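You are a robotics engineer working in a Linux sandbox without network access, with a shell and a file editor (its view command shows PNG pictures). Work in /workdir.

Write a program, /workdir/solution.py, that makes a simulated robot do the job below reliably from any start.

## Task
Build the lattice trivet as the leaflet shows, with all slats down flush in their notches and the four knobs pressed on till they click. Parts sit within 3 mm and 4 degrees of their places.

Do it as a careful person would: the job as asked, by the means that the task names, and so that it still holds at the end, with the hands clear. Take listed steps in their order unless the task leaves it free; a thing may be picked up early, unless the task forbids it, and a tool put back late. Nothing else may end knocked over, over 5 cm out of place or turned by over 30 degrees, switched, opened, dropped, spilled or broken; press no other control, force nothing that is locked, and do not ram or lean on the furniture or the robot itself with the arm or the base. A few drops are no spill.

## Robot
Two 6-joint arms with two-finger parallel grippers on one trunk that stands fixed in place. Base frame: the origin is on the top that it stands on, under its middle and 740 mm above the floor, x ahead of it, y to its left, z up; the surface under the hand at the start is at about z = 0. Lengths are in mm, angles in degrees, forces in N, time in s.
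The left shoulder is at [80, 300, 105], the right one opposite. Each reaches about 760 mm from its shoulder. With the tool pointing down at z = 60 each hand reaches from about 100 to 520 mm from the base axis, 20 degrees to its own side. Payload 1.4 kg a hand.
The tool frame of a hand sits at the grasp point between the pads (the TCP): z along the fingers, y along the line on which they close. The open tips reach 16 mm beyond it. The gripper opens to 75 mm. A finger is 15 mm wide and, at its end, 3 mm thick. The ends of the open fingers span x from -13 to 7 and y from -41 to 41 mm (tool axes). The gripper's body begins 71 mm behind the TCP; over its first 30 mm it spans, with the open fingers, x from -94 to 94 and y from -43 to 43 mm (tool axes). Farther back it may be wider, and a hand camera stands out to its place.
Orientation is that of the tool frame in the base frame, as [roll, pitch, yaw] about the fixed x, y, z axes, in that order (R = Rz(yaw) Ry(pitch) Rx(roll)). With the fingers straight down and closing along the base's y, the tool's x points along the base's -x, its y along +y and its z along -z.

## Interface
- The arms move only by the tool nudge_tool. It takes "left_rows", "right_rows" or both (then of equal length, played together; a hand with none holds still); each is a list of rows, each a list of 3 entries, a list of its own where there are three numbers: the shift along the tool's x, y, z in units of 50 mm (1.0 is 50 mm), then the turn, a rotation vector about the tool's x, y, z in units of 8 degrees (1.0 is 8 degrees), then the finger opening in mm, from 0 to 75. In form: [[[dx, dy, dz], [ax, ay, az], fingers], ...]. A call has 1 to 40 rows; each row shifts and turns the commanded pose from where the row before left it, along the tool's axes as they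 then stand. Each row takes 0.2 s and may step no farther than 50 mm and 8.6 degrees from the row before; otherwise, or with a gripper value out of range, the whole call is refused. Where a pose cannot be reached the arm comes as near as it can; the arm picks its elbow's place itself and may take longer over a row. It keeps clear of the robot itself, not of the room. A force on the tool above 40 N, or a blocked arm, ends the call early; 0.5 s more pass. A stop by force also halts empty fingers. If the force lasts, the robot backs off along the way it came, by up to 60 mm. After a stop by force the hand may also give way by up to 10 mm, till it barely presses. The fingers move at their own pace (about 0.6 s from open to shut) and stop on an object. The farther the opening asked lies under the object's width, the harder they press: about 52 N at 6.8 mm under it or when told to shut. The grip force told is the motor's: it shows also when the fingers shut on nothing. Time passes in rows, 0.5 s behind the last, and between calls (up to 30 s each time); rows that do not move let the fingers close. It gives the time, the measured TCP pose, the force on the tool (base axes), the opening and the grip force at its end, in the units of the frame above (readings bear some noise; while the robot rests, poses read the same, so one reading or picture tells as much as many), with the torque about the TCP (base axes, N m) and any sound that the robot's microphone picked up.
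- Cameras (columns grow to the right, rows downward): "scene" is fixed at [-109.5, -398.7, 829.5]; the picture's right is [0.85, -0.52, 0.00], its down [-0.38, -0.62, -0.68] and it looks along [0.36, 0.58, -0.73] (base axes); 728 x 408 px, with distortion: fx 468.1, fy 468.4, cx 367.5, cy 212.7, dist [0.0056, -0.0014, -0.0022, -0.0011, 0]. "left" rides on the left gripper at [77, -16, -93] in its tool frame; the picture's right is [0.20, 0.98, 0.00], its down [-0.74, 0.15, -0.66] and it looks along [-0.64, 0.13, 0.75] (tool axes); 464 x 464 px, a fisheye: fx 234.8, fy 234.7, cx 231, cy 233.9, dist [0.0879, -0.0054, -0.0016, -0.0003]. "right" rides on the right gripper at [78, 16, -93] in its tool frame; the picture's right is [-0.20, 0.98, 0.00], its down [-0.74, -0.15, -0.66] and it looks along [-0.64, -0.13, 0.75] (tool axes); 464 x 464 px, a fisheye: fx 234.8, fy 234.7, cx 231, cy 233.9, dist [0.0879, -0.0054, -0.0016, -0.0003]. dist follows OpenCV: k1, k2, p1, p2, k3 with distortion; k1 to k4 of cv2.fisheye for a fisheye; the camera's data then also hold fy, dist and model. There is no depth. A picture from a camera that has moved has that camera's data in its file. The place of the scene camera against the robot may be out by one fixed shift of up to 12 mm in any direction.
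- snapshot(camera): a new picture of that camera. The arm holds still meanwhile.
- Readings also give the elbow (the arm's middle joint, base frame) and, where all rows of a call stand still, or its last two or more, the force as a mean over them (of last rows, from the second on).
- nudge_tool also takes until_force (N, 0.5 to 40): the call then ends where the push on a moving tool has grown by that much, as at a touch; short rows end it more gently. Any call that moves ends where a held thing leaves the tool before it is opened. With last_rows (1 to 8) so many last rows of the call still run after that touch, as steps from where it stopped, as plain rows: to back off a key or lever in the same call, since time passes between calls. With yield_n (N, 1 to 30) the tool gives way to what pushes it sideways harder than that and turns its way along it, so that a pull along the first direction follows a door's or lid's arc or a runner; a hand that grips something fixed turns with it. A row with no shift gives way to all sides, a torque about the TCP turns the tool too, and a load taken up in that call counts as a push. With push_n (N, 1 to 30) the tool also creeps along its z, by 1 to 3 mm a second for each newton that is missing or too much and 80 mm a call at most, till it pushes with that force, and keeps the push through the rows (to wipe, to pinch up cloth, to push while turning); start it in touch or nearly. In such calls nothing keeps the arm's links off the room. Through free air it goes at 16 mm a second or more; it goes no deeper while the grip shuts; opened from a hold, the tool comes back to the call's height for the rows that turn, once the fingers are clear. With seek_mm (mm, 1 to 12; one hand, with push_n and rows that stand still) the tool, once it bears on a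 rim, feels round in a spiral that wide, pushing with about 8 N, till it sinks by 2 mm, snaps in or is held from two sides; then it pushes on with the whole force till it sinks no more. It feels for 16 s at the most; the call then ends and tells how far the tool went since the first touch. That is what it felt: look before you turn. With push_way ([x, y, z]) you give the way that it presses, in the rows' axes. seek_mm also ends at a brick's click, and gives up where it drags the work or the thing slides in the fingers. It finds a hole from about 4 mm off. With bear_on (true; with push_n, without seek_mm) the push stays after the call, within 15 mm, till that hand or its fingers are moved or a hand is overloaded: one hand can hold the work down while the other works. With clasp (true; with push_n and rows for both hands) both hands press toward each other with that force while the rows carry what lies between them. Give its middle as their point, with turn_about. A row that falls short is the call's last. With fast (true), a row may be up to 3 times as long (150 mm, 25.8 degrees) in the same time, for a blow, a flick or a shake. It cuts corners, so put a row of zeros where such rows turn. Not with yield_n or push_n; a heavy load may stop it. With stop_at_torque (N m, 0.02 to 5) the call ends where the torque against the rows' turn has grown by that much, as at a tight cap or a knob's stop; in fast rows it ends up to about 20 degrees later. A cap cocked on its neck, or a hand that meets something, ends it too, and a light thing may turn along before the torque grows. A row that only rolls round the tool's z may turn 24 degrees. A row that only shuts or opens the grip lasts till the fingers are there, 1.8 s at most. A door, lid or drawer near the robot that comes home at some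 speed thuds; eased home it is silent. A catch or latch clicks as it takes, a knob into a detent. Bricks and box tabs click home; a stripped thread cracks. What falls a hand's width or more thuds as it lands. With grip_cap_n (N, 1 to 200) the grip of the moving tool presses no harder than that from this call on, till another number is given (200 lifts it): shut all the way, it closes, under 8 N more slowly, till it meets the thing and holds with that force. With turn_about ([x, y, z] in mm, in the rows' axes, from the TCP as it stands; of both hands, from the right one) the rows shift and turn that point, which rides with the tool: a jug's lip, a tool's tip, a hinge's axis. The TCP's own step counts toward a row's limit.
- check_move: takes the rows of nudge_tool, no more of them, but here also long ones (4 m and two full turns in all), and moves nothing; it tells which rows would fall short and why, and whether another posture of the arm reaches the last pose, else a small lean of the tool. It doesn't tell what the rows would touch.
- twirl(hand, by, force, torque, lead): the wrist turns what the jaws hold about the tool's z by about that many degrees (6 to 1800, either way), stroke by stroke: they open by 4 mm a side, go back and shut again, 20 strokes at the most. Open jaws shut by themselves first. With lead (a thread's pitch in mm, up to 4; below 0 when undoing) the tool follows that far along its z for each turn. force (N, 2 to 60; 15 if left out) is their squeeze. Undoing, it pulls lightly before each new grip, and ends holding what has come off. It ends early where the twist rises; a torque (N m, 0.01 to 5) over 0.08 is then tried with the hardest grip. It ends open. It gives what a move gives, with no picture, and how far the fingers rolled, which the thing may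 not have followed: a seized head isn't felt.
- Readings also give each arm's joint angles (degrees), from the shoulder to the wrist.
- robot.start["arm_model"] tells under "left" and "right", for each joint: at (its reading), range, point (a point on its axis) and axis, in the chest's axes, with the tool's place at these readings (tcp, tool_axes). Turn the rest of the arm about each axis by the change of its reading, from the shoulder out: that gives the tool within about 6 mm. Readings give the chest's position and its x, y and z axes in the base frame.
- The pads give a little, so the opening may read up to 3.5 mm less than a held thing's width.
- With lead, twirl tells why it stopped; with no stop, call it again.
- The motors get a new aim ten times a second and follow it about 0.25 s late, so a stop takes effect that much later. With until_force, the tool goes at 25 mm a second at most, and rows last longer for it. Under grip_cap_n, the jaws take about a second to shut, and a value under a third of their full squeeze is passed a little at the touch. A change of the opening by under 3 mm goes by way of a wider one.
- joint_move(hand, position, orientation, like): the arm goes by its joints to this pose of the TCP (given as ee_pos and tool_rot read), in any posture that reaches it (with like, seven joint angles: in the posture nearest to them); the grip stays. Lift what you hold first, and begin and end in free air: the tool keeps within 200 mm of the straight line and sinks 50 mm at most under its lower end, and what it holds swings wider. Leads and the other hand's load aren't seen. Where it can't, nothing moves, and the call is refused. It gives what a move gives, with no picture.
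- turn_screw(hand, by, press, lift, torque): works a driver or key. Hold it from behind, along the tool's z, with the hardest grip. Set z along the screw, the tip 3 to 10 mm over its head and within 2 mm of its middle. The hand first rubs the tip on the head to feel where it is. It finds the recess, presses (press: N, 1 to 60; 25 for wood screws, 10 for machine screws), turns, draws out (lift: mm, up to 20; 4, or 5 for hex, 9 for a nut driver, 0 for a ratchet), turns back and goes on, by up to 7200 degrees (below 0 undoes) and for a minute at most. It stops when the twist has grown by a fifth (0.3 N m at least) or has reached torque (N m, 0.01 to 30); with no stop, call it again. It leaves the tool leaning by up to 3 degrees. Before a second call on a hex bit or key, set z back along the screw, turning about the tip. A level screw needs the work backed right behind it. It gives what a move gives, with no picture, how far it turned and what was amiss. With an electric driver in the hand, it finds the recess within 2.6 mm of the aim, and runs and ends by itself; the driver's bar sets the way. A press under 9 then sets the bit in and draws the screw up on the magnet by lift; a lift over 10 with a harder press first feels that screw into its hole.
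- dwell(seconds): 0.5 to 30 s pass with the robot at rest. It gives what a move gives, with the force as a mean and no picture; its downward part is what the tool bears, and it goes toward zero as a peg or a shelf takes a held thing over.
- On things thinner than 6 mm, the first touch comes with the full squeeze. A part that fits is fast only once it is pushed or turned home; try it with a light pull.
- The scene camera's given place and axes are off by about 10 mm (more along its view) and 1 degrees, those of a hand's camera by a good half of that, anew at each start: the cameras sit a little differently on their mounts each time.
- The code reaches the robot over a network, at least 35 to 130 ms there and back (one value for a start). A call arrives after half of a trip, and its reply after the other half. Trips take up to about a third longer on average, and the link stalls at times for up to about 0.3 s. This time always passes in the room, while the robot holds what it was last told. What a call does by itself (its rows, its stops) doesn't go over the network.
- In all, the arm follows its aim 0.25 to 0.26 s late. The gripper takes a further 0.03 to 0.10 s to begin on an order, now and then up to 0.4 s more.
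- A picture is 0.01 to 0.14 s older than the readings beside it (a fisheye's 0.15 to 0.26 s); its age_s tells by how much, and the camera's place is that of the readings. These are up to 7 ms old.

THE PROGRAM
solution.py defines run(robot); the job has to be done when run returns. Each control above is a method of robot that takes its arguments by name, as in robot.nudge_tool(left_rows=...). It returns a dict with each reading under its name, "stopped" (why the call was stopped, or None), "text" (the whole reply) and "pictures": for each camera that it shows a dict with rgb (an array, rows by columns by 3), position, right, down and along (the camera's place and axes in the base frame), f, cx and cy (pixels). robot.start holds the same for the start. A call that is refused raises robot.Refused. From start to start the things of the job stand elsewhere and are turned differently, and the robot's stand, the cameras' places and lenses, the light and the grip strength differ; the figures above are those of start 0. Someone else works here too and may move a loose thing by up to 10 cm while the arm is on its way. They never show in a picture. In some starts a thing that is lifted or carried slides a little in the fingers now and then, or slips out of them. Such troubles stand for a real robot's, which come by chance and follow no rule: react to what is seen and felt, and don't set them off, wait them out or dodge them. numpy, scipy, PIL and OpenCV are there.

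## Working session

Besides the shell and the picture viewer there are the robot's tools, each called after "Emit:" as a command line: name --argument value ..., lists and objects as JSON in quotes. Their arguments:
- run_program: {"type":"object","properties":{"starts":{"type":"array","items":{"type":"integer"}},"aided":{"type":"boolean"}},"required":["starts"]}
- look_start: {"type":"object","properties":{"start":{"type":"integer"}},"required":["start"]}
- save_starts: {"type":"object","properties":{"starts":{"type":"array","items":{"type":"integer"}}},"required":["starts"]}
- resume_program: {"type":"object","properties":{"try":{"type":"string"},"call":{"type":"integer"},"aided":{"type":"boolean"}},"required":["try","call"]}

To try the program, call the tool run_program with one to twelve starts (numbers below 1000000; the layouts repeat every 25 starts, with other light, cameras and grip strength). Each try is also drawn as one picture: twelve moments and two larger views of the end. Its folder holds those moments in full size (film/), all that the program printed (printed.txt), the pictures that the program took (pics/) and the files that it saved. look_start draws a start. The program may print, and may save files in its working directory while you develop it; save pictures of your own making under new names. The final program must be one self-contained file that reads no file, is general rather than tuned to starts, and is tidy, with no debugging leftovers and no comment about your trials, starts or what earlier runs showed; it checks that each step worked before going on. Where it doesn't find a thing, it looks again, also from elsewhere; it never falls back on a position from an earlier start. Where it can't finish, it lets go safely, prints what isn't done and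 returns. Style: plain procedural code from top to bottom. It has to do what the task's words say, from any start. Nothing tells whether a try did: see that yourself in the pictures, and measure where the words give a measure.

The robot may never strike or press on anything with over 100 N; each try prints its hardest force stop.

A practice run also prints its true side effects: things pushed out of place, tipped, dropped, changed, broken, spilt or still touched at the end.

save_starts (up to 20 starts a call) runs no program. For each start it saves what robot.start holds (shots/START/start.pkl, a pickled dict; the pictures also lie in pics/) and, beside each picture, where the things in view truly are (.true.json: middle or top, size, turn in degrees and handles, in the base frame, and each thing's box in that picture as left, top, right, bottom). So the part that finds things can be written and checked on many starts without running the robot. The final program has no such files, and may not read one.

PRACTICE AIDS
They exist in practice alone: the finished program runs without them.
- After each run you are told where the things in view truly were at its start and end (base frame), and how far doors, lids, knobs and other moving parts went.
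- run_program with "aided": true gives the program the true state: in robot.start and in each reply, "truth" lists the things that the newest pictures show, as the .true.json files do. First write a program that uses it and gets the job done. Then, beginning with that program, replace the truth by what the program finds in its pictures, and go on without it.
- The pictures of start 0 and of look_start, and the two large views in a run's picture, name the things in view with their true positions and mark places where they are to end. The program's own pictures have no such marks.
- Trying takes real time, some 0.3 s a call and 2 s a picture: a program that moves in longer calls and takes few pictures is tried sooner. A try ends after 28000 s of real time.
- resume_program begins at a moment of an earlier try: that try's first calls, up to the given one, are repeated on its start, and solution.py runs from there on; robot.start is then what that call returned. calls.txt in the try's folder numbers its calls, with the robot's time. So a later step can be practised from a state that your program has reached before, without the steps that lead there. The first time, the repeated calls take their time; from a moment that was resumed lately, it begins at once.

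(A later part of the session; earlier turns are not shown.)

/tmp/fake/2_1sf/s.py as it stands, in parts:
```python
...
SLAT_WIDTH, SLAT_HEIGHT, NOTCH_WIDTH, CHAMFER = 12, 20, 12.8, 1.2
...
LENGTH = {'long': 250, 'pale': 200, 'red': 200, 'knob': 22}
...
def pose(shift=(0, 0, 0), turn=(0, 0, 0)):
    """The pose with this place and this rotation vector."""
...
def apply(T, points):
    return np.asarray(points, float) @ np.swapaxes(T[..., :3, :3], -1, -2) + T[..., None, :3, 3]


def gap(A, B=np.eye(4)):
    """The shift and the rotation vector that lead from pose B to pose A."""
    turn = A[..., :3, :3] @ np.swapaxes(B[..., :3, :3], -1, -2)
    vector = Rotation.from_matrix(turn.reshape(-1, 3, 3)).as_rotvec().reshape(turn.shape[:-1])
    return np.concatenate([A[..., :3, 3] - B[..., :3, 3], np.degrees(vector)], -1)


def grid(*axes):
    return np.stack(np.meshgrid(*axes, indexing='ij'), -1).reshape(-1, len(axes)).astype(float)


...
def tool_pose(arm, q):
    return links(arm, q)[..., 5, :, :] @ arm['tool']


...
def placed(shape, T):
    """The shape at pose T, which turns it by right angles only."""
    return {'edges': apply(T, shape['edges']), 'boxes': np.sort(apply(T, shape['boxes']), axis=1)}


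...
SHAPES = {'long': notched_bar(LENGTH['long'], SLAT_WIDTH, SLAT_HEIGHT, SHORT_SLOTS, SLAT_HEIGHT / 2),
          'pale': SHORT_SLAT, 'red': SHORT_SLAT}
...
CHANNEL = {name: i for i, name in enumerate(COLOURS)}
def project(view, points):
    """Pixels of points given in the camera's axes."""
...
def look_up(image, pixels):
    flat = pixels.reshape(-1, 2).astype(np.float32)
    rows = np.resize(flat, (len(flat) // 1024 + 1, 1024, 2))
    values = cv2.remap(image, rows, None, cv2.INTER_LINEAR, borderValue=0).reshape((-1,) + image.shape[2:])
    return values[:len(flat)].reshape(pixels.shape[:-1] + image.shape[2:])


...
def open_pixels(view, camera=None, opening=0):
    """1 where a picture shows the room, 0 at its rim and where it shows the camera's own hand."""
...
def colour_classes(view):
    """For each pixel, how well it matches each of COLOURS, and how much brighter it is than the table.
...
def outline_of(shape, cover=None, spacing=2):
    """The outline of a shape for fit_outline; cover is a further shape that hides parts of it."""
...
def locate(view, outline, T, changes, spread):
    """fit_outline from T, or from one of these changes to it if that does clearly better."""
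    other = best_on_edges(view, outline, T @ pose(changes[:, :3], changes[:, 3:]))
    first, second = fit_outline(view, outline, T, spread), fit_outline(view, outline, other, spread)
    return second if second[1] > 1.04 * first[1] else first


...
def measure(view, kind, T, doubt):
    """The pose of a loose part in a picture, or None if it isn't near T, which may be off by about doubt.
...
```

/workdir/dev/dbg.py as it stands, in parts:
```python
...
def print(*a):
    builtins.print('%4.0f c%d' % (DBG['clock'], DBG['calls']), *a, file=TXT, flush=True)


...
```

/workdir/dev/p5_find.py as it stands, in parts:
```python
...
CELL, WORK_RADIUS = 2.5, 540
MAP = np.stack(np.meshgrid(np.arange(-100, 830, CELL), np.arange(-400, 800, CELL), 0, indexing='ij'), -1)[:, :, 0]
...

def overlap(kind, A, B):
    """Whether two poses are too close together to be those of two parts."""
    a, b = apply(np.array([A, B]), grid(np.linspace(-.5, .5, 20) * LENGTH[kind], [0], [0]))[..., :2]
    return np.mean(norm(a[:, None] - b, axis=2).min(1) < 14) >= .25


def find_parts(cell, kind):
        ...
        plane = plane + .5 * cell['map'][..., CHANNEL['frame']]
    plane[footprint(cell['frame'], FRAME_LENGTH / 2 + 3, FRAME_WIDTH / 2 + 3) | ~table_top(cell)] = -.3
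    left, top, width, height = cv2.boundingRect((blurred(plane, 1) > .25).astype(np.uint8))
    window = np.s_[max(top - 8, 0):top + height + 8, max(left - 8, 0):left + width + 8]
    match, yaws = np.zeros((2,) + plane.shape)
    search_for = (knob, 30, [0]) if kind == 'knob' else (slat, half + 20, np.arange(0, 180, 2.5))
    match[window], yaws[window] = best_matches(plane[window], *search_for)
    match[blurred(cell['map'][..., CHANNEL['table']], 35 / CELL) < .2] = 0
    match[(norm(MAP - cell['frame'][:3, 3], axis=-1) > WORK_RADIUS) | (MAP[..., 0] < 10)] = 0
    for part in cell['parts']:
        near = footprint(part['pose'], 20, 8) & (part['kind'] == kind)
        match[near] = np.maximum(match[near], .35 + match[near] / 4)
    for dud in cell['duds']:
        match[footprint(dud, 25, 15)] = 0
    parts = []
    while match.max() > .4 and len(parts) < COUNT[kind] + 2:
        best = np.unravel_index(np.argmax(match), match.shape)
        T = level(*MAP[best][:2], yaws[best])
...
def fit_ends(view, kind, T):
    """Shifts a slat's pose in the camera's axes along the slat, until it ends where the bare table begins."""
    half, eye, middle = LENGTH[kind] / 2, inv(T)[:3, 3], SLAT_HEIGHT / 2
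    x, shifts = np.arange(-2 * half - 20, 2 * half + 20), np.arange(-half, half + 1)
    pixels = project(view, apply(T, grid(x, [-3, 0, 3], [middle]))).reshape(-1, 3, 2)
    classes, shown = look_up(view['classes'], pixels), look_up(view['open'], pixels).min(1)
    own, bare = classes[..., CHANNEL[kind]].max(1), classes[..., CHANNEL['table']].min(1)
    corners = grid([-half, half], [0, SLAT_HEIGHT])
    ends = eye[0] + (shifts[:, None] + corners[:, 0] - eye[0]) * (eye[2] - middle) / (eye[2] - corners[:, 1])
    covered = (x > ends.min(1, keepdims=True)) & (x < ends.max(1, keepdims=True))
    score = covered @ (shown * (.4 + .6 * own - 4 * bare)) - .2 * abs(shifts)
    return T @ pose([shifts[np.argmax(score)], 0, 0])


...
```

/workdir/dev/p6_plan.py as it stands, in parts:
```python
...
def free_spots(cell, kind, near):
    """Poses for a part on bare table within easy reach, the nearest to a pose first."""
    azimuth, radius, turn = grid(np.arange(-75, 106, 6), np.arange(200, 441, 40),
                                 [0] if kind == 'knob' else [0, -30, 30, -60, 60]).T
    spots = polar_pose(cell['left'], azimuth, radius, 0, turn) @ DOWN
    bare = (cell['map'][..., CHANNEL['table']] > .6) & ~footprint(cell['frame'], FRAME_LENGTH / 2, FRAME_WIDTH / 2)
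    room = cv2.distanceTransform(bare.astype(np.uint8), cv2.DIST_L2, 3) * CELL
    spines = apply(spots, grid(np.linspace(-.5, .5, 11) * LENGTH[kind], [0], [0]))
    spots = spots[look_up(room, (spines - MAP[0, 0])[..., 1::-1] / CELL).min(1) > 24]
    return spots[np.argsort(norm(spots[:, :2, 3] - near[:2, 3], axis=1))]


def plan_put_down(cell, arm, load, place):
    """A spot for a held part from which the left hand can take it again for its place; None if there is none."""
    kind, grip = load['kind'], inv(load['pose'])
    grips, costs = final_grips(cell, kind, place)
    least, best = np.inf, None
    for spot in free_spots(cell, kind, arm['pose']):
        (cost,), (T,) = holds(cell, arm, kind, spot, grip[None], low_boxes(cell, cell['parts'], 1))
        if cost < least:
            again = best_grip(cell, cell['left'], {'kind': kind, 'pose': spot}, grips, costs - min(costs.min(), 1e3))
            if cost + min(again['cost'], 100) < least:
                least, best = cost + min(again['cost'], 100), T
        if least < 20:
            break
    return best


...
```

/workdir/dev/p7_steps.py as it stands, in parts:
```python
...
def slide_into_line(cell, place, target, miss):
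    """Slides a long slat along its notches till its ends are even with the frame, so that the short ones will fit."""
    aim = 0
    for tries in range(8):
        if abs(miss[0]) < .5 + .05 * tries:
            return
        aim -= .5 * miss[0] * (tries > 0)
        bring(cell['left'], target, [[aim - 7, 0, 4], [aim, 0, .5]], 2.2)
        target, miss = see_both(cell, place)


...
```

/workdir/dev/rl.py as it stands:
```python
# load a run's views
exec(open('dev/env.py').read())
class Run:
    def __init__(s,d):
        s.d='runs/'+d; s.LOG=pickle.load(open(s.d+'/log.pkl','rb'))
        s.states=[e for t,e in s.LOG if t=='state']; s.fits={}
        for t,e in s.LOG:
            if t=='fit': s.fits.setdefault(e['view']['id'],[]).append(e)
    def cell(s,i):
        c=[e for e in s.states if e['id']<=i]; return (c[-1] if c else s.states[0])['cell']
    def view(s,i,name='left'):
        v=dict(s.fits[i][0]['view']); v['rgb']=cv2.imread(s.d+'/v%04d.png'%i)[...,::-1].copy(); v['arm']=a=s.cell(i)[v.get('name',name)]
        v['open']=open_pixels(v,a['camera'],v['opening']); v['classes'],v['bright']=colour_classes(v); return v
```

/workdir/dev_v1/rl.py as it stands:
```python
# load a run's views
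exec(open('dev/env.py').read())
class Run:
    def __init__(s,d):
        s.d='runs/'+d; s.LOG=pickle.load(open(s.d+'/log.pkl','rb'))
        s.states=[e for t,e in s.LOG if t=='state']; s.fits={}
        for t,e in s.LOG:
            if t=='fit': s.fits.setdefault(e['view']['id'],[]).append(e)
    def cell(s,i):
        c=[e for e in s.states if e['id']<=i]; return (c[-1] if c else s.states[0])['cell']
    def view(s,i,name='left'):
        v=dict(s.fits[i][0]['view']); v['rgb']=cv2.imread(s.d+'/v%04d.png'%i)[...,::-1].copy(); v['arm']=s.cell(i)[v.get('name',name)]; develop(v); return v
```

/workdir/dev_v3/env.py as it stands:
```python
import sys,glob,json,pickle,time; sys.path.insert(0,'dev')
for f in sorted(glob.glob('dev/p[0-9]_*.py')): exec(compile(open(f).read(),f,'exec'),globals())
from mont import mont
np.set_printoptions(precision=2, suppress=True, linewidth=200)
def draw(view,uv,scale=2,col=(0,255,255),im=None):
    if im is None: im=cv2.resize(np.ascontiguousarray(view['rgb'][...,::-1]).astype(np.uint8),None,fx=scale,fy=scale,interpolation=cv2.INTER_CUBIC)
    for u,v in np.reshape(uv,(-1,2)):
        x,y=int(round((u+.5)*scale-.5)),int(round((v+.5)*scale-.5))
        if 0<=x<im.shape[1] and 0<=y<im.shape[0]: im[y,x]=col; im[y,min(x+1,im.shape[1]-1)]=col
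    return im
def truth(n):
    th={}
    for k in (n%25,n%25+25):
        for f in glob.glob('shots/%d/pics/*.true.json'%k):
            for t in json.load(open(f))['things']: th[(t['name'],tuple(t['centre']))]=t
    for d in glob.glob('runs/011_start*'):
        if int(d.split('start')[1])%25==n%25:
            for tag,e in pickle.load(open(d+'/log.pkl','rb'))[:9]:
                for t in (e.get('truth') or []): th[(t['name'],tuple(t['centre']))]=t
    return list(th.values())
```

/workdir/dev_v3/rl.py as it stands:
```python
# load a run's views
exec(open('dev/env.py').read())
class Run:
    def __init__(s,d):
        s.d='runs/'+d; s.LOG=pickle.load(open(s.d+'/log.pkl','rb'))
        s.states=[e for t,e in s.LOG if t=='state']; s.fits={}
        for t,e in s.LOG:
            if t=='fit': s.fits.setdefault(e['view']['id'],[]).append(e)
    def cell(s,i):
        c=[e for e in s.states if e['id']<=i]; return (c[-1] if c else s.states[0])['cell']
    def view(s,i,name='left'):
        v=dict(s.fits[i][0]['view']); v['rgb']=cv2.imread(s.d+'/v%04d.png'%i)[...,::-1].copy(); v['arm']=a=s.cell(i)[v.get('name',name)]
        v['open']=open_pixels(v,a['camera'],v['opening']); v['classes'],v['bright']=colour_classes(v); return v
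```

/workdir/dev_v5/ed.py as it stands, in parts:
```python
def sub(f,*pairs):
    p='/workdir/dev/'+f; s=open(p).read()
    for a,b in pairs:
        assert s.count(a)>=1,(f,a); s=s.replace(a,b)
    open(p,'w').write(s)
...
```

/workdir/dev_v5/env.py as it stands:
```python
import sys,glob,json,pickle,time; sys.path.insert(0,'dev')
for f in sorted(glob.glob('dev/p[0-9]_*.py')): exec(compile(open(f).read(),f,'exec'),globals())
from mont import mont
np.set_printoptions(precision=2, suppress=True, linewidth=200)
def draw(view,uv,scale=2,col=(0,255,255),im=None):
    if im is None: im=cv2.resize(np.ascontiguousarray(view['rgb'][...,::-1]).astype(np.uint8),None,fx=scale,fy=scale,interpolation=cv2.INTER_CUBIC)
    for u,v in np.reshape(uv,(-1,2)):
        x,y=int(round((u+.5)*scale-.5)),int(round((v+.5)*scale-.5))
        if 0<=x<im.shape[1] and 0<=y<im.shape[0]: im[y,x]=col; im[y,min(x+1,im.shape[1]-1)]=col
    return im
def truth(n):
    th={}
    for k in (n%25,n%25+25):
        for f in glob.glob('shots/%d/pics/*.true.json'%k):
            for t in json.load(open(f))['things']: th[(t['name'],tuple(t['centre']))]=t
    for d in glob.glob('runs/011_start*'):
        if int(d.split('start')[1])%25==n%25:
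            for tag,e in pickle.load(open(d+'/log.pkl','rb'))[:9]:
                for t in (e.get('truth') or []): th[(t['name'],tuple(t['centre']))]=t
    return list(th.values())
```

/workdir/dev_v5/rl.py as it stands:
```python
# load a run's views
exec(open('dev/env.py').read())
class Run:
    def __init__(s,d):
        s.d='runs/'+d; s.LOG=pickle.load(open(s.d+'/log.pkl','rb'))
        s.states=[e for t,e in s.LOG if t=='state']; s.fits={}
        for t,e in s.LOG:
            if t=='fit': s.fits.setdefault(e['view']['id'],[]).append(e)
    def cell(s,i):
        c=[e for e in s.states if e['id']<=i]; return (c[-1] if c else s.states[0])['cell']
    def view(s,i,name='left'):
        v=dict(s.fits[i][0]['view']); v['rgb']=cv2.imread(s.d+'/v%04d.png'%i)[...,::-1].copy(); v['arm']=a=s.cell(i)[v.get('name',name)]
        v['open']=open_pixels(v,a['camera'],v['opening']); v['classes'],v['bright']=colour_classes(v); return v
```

View /workdir/dev/a.png

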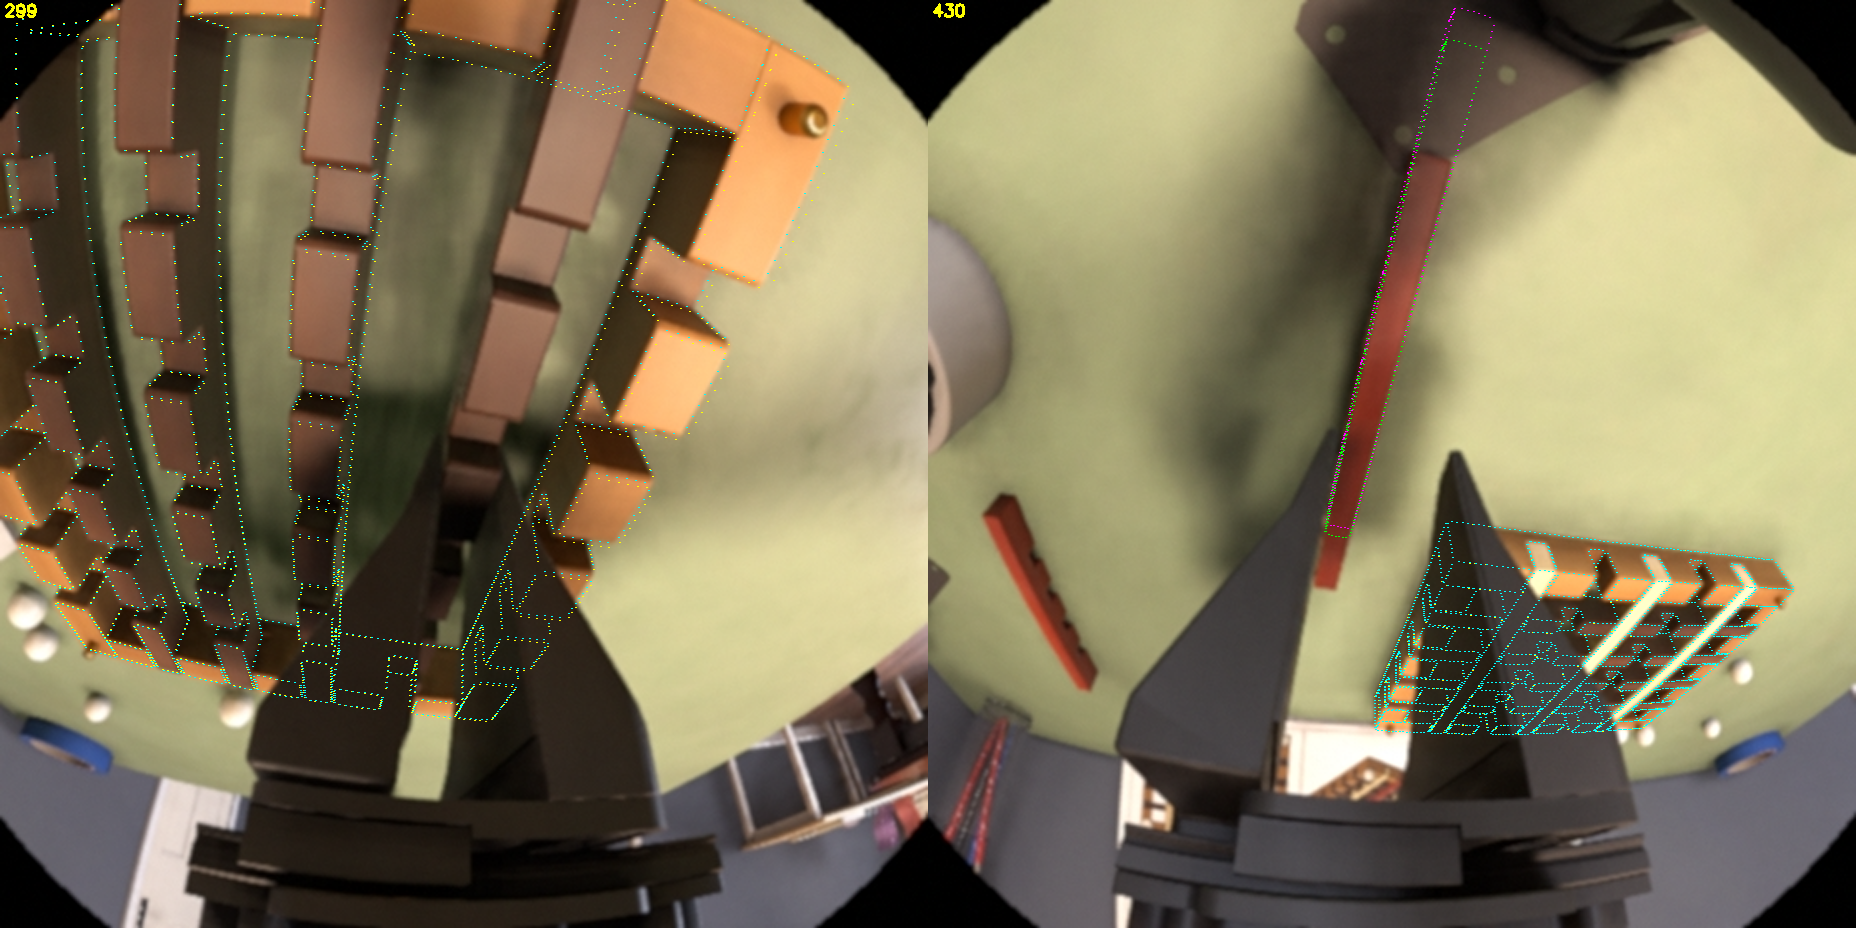

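```bash
cd /workdir; export OMP_NUM_THREADS=1 OPENBLAS_NUM_THREADS=1; cat > /tmp/t52.py <<'E'
# collect measure() views of slats with their final fit
exec(open('dev/rl.py').read())
import re
out=[]
for d in sorted(glob.glob('runs/02[01]_start*')+glob.glob('runs/018_start*')):
    d=d[5:]; R=Run(d); lines=open('runs/%s/log.txt'%d).read().split('\n'); tr={e['id']:e['things'] for t,e in R.LOG if t=='truth'}
    for i,l in enumerate(lines):
        m=re.match(r'\s*\d+ c(\d+)\s+colour (long|pale|red) ',l)
        if not m or 'PLACED' in lines[i+1]: continue
        c=int(m[1]); kind=m[2]
        if c not in tr: continue
        fs=R.fits[c][-2:]; f=fs[1] if fs[1]['hits']>1.04*fs[0]['hits'] else fs[0]
        T=f['view']['pose']@f['T']; th=[x for x in tr[c] if 'slat' in x['name']]
        if not th: continue
        x=min(th,key=lambda x:norm(np.array(x['centre'][:2])-T[:2,3])); err=(inv(T)@[*x['centre'],1])[:2]
        cell=R.cell(c); name=min(('left','right'),key=lambda n:norm(tool_pose(cell[n],f['view']['read q'])[:3,3]-f['view']['pose'][:3,3]))
        if not cell[name]['known']: cell=[e for e in R.states if e['id']>=c][0]['cell']
        out.append(dict(run=d,id=c,kind=kind,T=f['T'],err=err,view=f['view'],camera=cell[name]['camera'],share=f['share'],tilt=x['tilt']))
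pickle.dump(out,open('/tmp/meas.pkl','wb')); print(len(out),[(o['run'],o['id'],o['kind'],o['err'].round()) for o in out if abs(o['err']).max()>14][:30])
E
python3 /tmp/t52.py
```

```text
789 [('018_start26', 356, 'red', array([20.,  8.])), ('018_start26', 358, 'red', array([19.,  9.])), ('018_start29', 248, 'pale', array([17.,  2.])), ('018_start29', 332, 'red', array([19.,  1.])), ('018_start29', 334, 'red', array([-15.,  -3.])), ('018_start30', 100, 'long', array([  1., -15.])), ('018_start30', 102, 'long', array([  2., -15.])), ('018_start31', 36, 'long', array([-6., 14.])), ('018_start31', 62, 'long', array([ 0., 16.])), ('018_start31', 64, 'long', array([-1., 16.])), ('018_start31', 86, 'long', array([-4., 15.])), ('018_start31', 88, 'long', array([-5., 15.])), ('018_start31', 128, 'long', array([-3., 15.])), ('018_start31', 130, 'long', array([-4., 15.])), ('018_start32', 277, 'red', array([18., -1.])), ('018_start32', 279, 'red', array([19., -2.])), ('018_start33', 34, 'long', array([ 3., 15.])), ('018_start33', 36, 'long', array([ 3., 16.])), ('018_start33', 56, 'long', array([ 4., 15.])), ('018_start33', 58, 'long', array([ 3., 16.])), ('018_start33', 82, 'long', array([ 4., 15.])), ('018_start33', 84, 'long', array([ 4., 16.])), ('018_start33', 106, 'long', array([ 0., 16.])), ('018_start33', 108, 'long', array([-1., 17.])), ('018_start33', 134, 'pale', array([-14.,  -4.])), ('018_start33', 158, 'pale', array([15.,  3.])), ('018_start33', 160, 'pale', array([-14.,  -3.])), ('018_start45', 112, 'long', array([-20.,  -2.])), ('018_start47', 244, 'red', array([-125.,   64.])), ('020_start30', 117, 'long', array([  1., -15.]))]
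```

```bash
cd /workdir; export OMP_NUM_THREADS=1 OPENBLAS_NUM_THREADS=1; cat > /tmp/t53.py <<'E'
exec(open('dev/rl.py').read())
M=pickle.load(open('/tmp/meas.pkl','rb')); print([(o['run'],o['id'],o['kind'],o['err'].round()) for o in M if abs(o['err'][0])>21])
def load_view(o):
    v=dict(o['view']); v['rgb']=cv2.imread('runs/%s/v%04d.png'%(o['run'],o['id']))[...,::-1].copy(); v['open']=open_pixels(v,o['camera'],v['opening']); v['classes'],v['bright']=colour_classes(v); return v
def ends(view, kind, T, c, pen):
    half, eye, middle = LENGTH[kind] / 2, inv(T)[:3, 3], SLAT_HEIGHT / 2
    x, shifts = np.arange(-2 * half - 20, 2 * half + 20), np.arange(-half, half + 1)
    pixels = project(view, apply(T, grid(x, [-3, 0, 3], [middle]))).reshape(-1, 3, 2)
    classes, shown = look_up(view['classes'], pixels), look_up(view['open'], pixels).min(1)
    own, bare = classes[..., CHANNEL[kind]].max(1), classes[..., CHANNEL['table']].min(1)
    corners = grid([-half, half], [0, SLAT_HEIGHT])
    ends = eye[0] + (shifts[:, None] + corners[:, 0] - eye[0]) * (eye[2] - middle) / (eye[2] - corners[:, 1])
    covered = (x > ends.min(1, keepdims=True)) & (x < ends.max(1, keepdims=True))
    score = covered @ (shown * (c + (1-c) * own - 4 * bare)) - pen * abs(shifts)
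    return shifts[np.argmax(score)]
P=[(.4,.2),(.25,.2),(.15,.2),(0,.2),(.15,.1),(-.2,.1)]; E=[]; ids=[]
for o in M:
    if abs(o['err'][1])>21: continue
    T=o['T']@pose([o['err'][0]*(abs(o['err'][0])>21),0,0]); v=load_view(o)
    E.append([[s+ends(v,o['kind'],T@pose([s,0,0]),*p) for s in(-60,-15,0,15,60)] for p in P]); ids.append((o['run'],o['id'],o['kind']))
E=np.array(E)
for i,p in enumerate(P): print(p,'>12:',(abs(E[:,i])>12).sum(0),' >25:',(abs(E[:,i])>25).sum(0),[(ids[j],E[j,i,2]) for j in np.flatnonzero(abs(E[:,i,2])>12)][:4])
E
python3 /tmp/t53.py
```

```text
[('018_start47', 244, 'red', array([-125.,   64.])), ('020_start32', 254, 'red', array([24., -2.])), ('020_start32', 256, 'red', array([24., -1.])), ('020_start36', 153, 'pale', array([-22.,   0.])), ('020_start36', 177, 'pale', array([-22.,  -2.])), ('020_start44', 152, 'pale', array([-24.,   2.])), ('021_start120', 430, 'red', array([-48.,  -1.])), ('021_start121', 63, 'long', array([-37., -20.]))]
(0.4, 0.2) >12: [119  86   9  29  29]  >25: [104   2   2   2   7] [(('018_start45', 254, 'red'), np.float64(18.0)), (('020_start32', 254, 'red'), np.float64(-25.0)), (('020_start32', 256, 'red'), np.float64(-24.0)), (('020_start36', 153, 'pale'), np.float64(22.0))]
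(0.25, 0.2) >12: [114  83   6  28  28]  >25: [100   1   1   1   7] [(('020_start32', 254, 'red'), np.float64(-25.0)), (('020_start32', 256, 'red'), np.float64(-24.0)), (('020_start36', 153, 'pale'), np.float64(22.0)), (('020_start36', 177, 'pale'), np.float64(22.0))]
(0.15, 0.2) >12: [114  84   6  30  30]  >25: [98  1  1  1  7] [(('020_start32', 254, 'red'), np.float64(-25.0)), (('020_start32', 256, 'red'), np.float64(-24.0)), (('020_start36', 153, 'pale'), np.float64(22.0)), (('020_start36', 177, 'pale'), np.float64(22.0))]
(0, 0.2) >12: [115  84   6  31  31]  >25: [100   1   1   1   8] [(('020_start32', 254, 'red'), np.float64(-25.0)), (('020_start32', 256, 'red'), np.float64(-24.0)), (('020_start36', 153, 'pale'), np.float64(22.0)), (('020_start36', 177, 'pale'), np.float64(22.0))]
(0.15, 0.1) >12: [96 73  6 28 28]  >25: [81  1  1  1  7] [(('020_start32', 254, 'red'), np.float64(-25.0)), (('020_start32', 256, 'red'), np.float64(-24.0)), (('020_start36', 153, 'pale'), np.float64(22.0)), (('020_start36', 177, 'pale'), np.float64(22.0))]
(-0.2, 0.1) >12: [96 74  9 31 31]  >25: [78  1  1  1  5] [(('018_start29', 150, 'long'), np.float64(13.0)), (('018_start45', 112, 'long'), np.float64(-13.0)), (('018_start49', 206, 'long'), np.float64(14.0)), (('020_start32', 254, 'red'), np.float64(-25.0))]
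```

```bash
cd /workdir; python3 - <<'E'
import sys; sys.path.insert(0,'/workdir/dev')
from ed import *
sub('p5_find.py',("(.4 + .6 * own - 4 * bare)) - .2 * abs(shifts)","(.15 + .85 * own - 4 * bare)) - .1 * abs(shifts)"))
sub('p6_plan.py',("""    spots = spots[look_up(room, (spines - MAP[0, 0])[..., 1::-1] / CELL).min(1) > 24]
""","""    free = look_up(room, (spines - MAP[0, 0])[..., 1::-1] / CELL).min(1) > 24
    spots = spots[free & in_work_area(cell, spots[:, :3, 3], 70)]
"""),("free_spots(cell, kind, arm['pose'])","free_spots(cell, kind, arm['pose'] @ load['pose'])"))
sub('p5_find.py',("""    match[(norm(MAP - cell['frame'][:3, 3], axis=-1) > WORK_RADIUS) | (MAP[..., 0] < 10)] = 0
""","""    match[~in_work_area(cell, MAP)] = 0
"""),('''def overlap(kind''','''def in_work_area(cell, points, margin=0):
    return (norm(points - cell['frame'][:3, 3], axis=-1) < WORK_RADIUS - margin) & (points[..., 0] > margin)


def overlap(kind'''))
sub('p7_steps.py',('''    aim = 0
    for tries in range(8):
        if abs(miss[0]) < .5 + .05 * tries:
            return
''','''    aim, frame = 0, cell['frame']
    for tries in range(8):
        dragged = norm(gap(cell['frame'], frame)[:2]) > 4
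        if dragged or abs(miss[0]) < .5 + .05 * tries:
            return
'''))
E
cat dev/t46.py; python3 dev/tk.py 021_start102 short | awk '$1>=255 && $1<=275' | cut -c1-120; python3 dev/tk.py 021_start113 short | awk '$1>=260 && $1<=280' | cut -c1-120;python3 dev/tk.py 021_start135 short | awk '$1>=295 && $1<=315' | cut -c1-120; grep -h -B4 "STOP.*left the" runs/021_start*/log.txt | grep "move\|STOP\|TAKEN" | cut -c1-110
```

```text
# planning costs over all layouts; arg: source dir
import sys,glob,pickle
for f in sorted(glob.glob(sys.argv[1]+'/p[0-9]_*.py')): exec(compile(open(f).read(),f,'exec'),globals())
LAY=pickle.load(open('dev/lay.pkl','rb'))
for n in range(25):
    class R: start=pickle.load(open('shots/%d/start.pkl'%n,'rb'))
    L=LAY[n]; cell={'left':make_arm(R,'left'),'right':make_arm(R,'right'),'frame':L['frame'],'leaflet':L['leaflet'],'parts':[dict(p,match=1) for p in L['parts']],'built':[]}
    fin=[final_grips(cell,k,p)[1].min() for k,p in JOBS]
    out=[]
    for p in cell['parts']:
        k=p['kind']; g,c=grips_for(k,True); a=best_grip(cell,cell['left'],p,g,c)['cost']
        if a>25:
            g,c=grips_for(k,False); out.append('%s%.0f/%.0f'%(k[0],a,min(best_grip(cell,cell[s],p,g,c)['cost'] for s in('left','right'))))
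    print(n,' '.join('%.0f'%x for x in fin),'|',' '.join(out))
268 [241, 54, 10] t0 y-43 [200, 12, 20]
262 [290, 132, 18] t0 y-37 [200, 12, 20]
274 [191, -28, 10] t0 y-45 [200, 12, 20]
310 [223, -34, 10] t0 y-12 [200, 12, 20]
 476 c263    move 7 z27 miss [-0.83 -0.26  0.07 -0.24  0.21  0.04] F [-0.6, 1.5, -0.9] w 27.8
 480 c265    STOP stopped in row 11 (left hand): the held thing left the tool; the commanded pose is now the m
 485 c268    move 7 z28 miss [-0.74  0.14 -2.35 -0.03  0.28 -0.12] F [-0.8, 1.0, 0.2] w 28.1
 488 c270    STOP stopped in row 8 (left hand): the held thing left the tool; the commanded pose is now the me
 572 c305    move 7 z27 miss [-1.38 -1.88  1.7  -0.13  0.08 -0.15] F [0.9, -1.8, 0.9] w 27.8
 576 c307    STOP stopped in row 11 (left hand): the held thing left the tool; the commanded pose is now the m
```

```bash
cd /workdir; export OMP_NUM_THREADS=1 OPENBLAS_NUM_THREADS=1; cat > /tmp/t54.py <<'E'
exec(open('dev/rl.py').read())
M=pickle.load(open('/tmp/meas.pkl','rb'))
def load_view(o):
    v=dict(o['view']); v['rgb']=cv2.imread('runs/%s/v%04d.png'%(o['run'],o['id']))[...,::-1].copy(); v['open']=open_pixels(v,o['camera'],v['opening']); v['classes'],v['bright']=colour_classes(v); return v
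LY={r:pose([0,0,(SLAT_WIDTH if r%180 else SLAT_HEIGHT)/2],[r,0,0])@pose([0,0,-10]) for r in(0,90,180,270)}
SH={(k,r):outline_of(placed(SHAPES[k],LY[r].round())) for k in SHAPES for r in LY}
out=[]
for o in M[int(sys.argv[1])::6]:
    if abs(o['err']).max()>21: continue
    v=load_view(o); row=[]
    for r in LY:
        T,h,s=locate(v,SH[o['kind'],r],o['T'],grid(np.arange(-14, 15), [-3,-2,-1, 0, 1,2,3], [-3, 0, 3], [0], [0], [0]),[3, 3, 2, .5, .5, 1]); row.append((h,s))
    out.append((o['run'],o['id'],o['kind'],norm(o['T'][:3,3]),row))
pickle.dump(out,open('/tmp/roll%s.pkl'%sys.argv[1],'wb'))
E
python3 /tmp/t54.py 0 & python3 /tmp/t54.py 1; wait; cat > /tmp/t55.py <<'E'
import pickle,numpy as np
np.set_printoptions(precision=2,suppress=True,linewidth=200)
O=sum([pickle.load(open('/tmp/roll%d.pkl'%i,'rb')) for i in(0,1)],[])
for lam in(0,.3,.6,1):
  for k in('long','pale','red'):
    A=np.array([o[4] for o in O if o[2]==k]); h=A[...,0]; n=h/A[...,1].clip(.01); sc=h-lam*(n-h); d=(sc[:,:1]-sc[:,1:])/n[:,:1]
    print(lam,k,len(A),'min',d.min(0),'p5',np.percentile(d,5,0),'med',np.median(d,0))
E
python3 /tmp/t55.py
```

```text
0 long 110 min [-0.17  0.01 -0.15] p5 [0.28 0.08 0.29] med [0.42 0.17 0.44]
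0 pale 89 min [ 0.02 -0.08  0.12] p5 [0.19 0.01 0.14] med [0.34 0.08 0.33]
0 red 57 min [ 0.1  -0.02  0.17] p5 [0.25 0.02 0.2 ] med [0.41 0.09 0.38]
0.3 long 110 min [-0.2  -0.05 -0.14] p5 [0.36 0.05 0.35] med [0.51 0.17 0.5 ]
0.3 pale 89 min [0.08 0.03 0.13] p5 [0.24 0.08 0.24] med [0.46 0.16 0.44]
0.3 red 57 min [0.2  0.07 0.24] p5 [0.32 0.09 0.32] med [0.52 0.18 0.48]
0.6 long 110 min [-0.23 -0.1  -0.13] p5 [0.43 0.02 0.4 ] med [0.6  0.17 0.56]
0.6 pale 89 min [0.15 0.08 0.14] p5 [0.31 0.15 0.33] med [0.58 0.24 0.56]
0.6 red 57 min [0.3  0.13 0.32] p5 [0.41 0.17 0.42] med [0.66 0.26 0.62]
1 long 110 min [-0.26 -0.18 -0.12] p5 [ 0.51 -0.01  0.41] med [0.71 0.16 0.64]
1 pale 89 min [0.22 0.14 0.15] p5 [0.39 0.22 0.41] med [0.77 0.36 0.72]
1 red 57 min [0.44 0.22 0.43] p5 [0.51 0.26 0.5 ] med [0.82 0.39 0.78]
```

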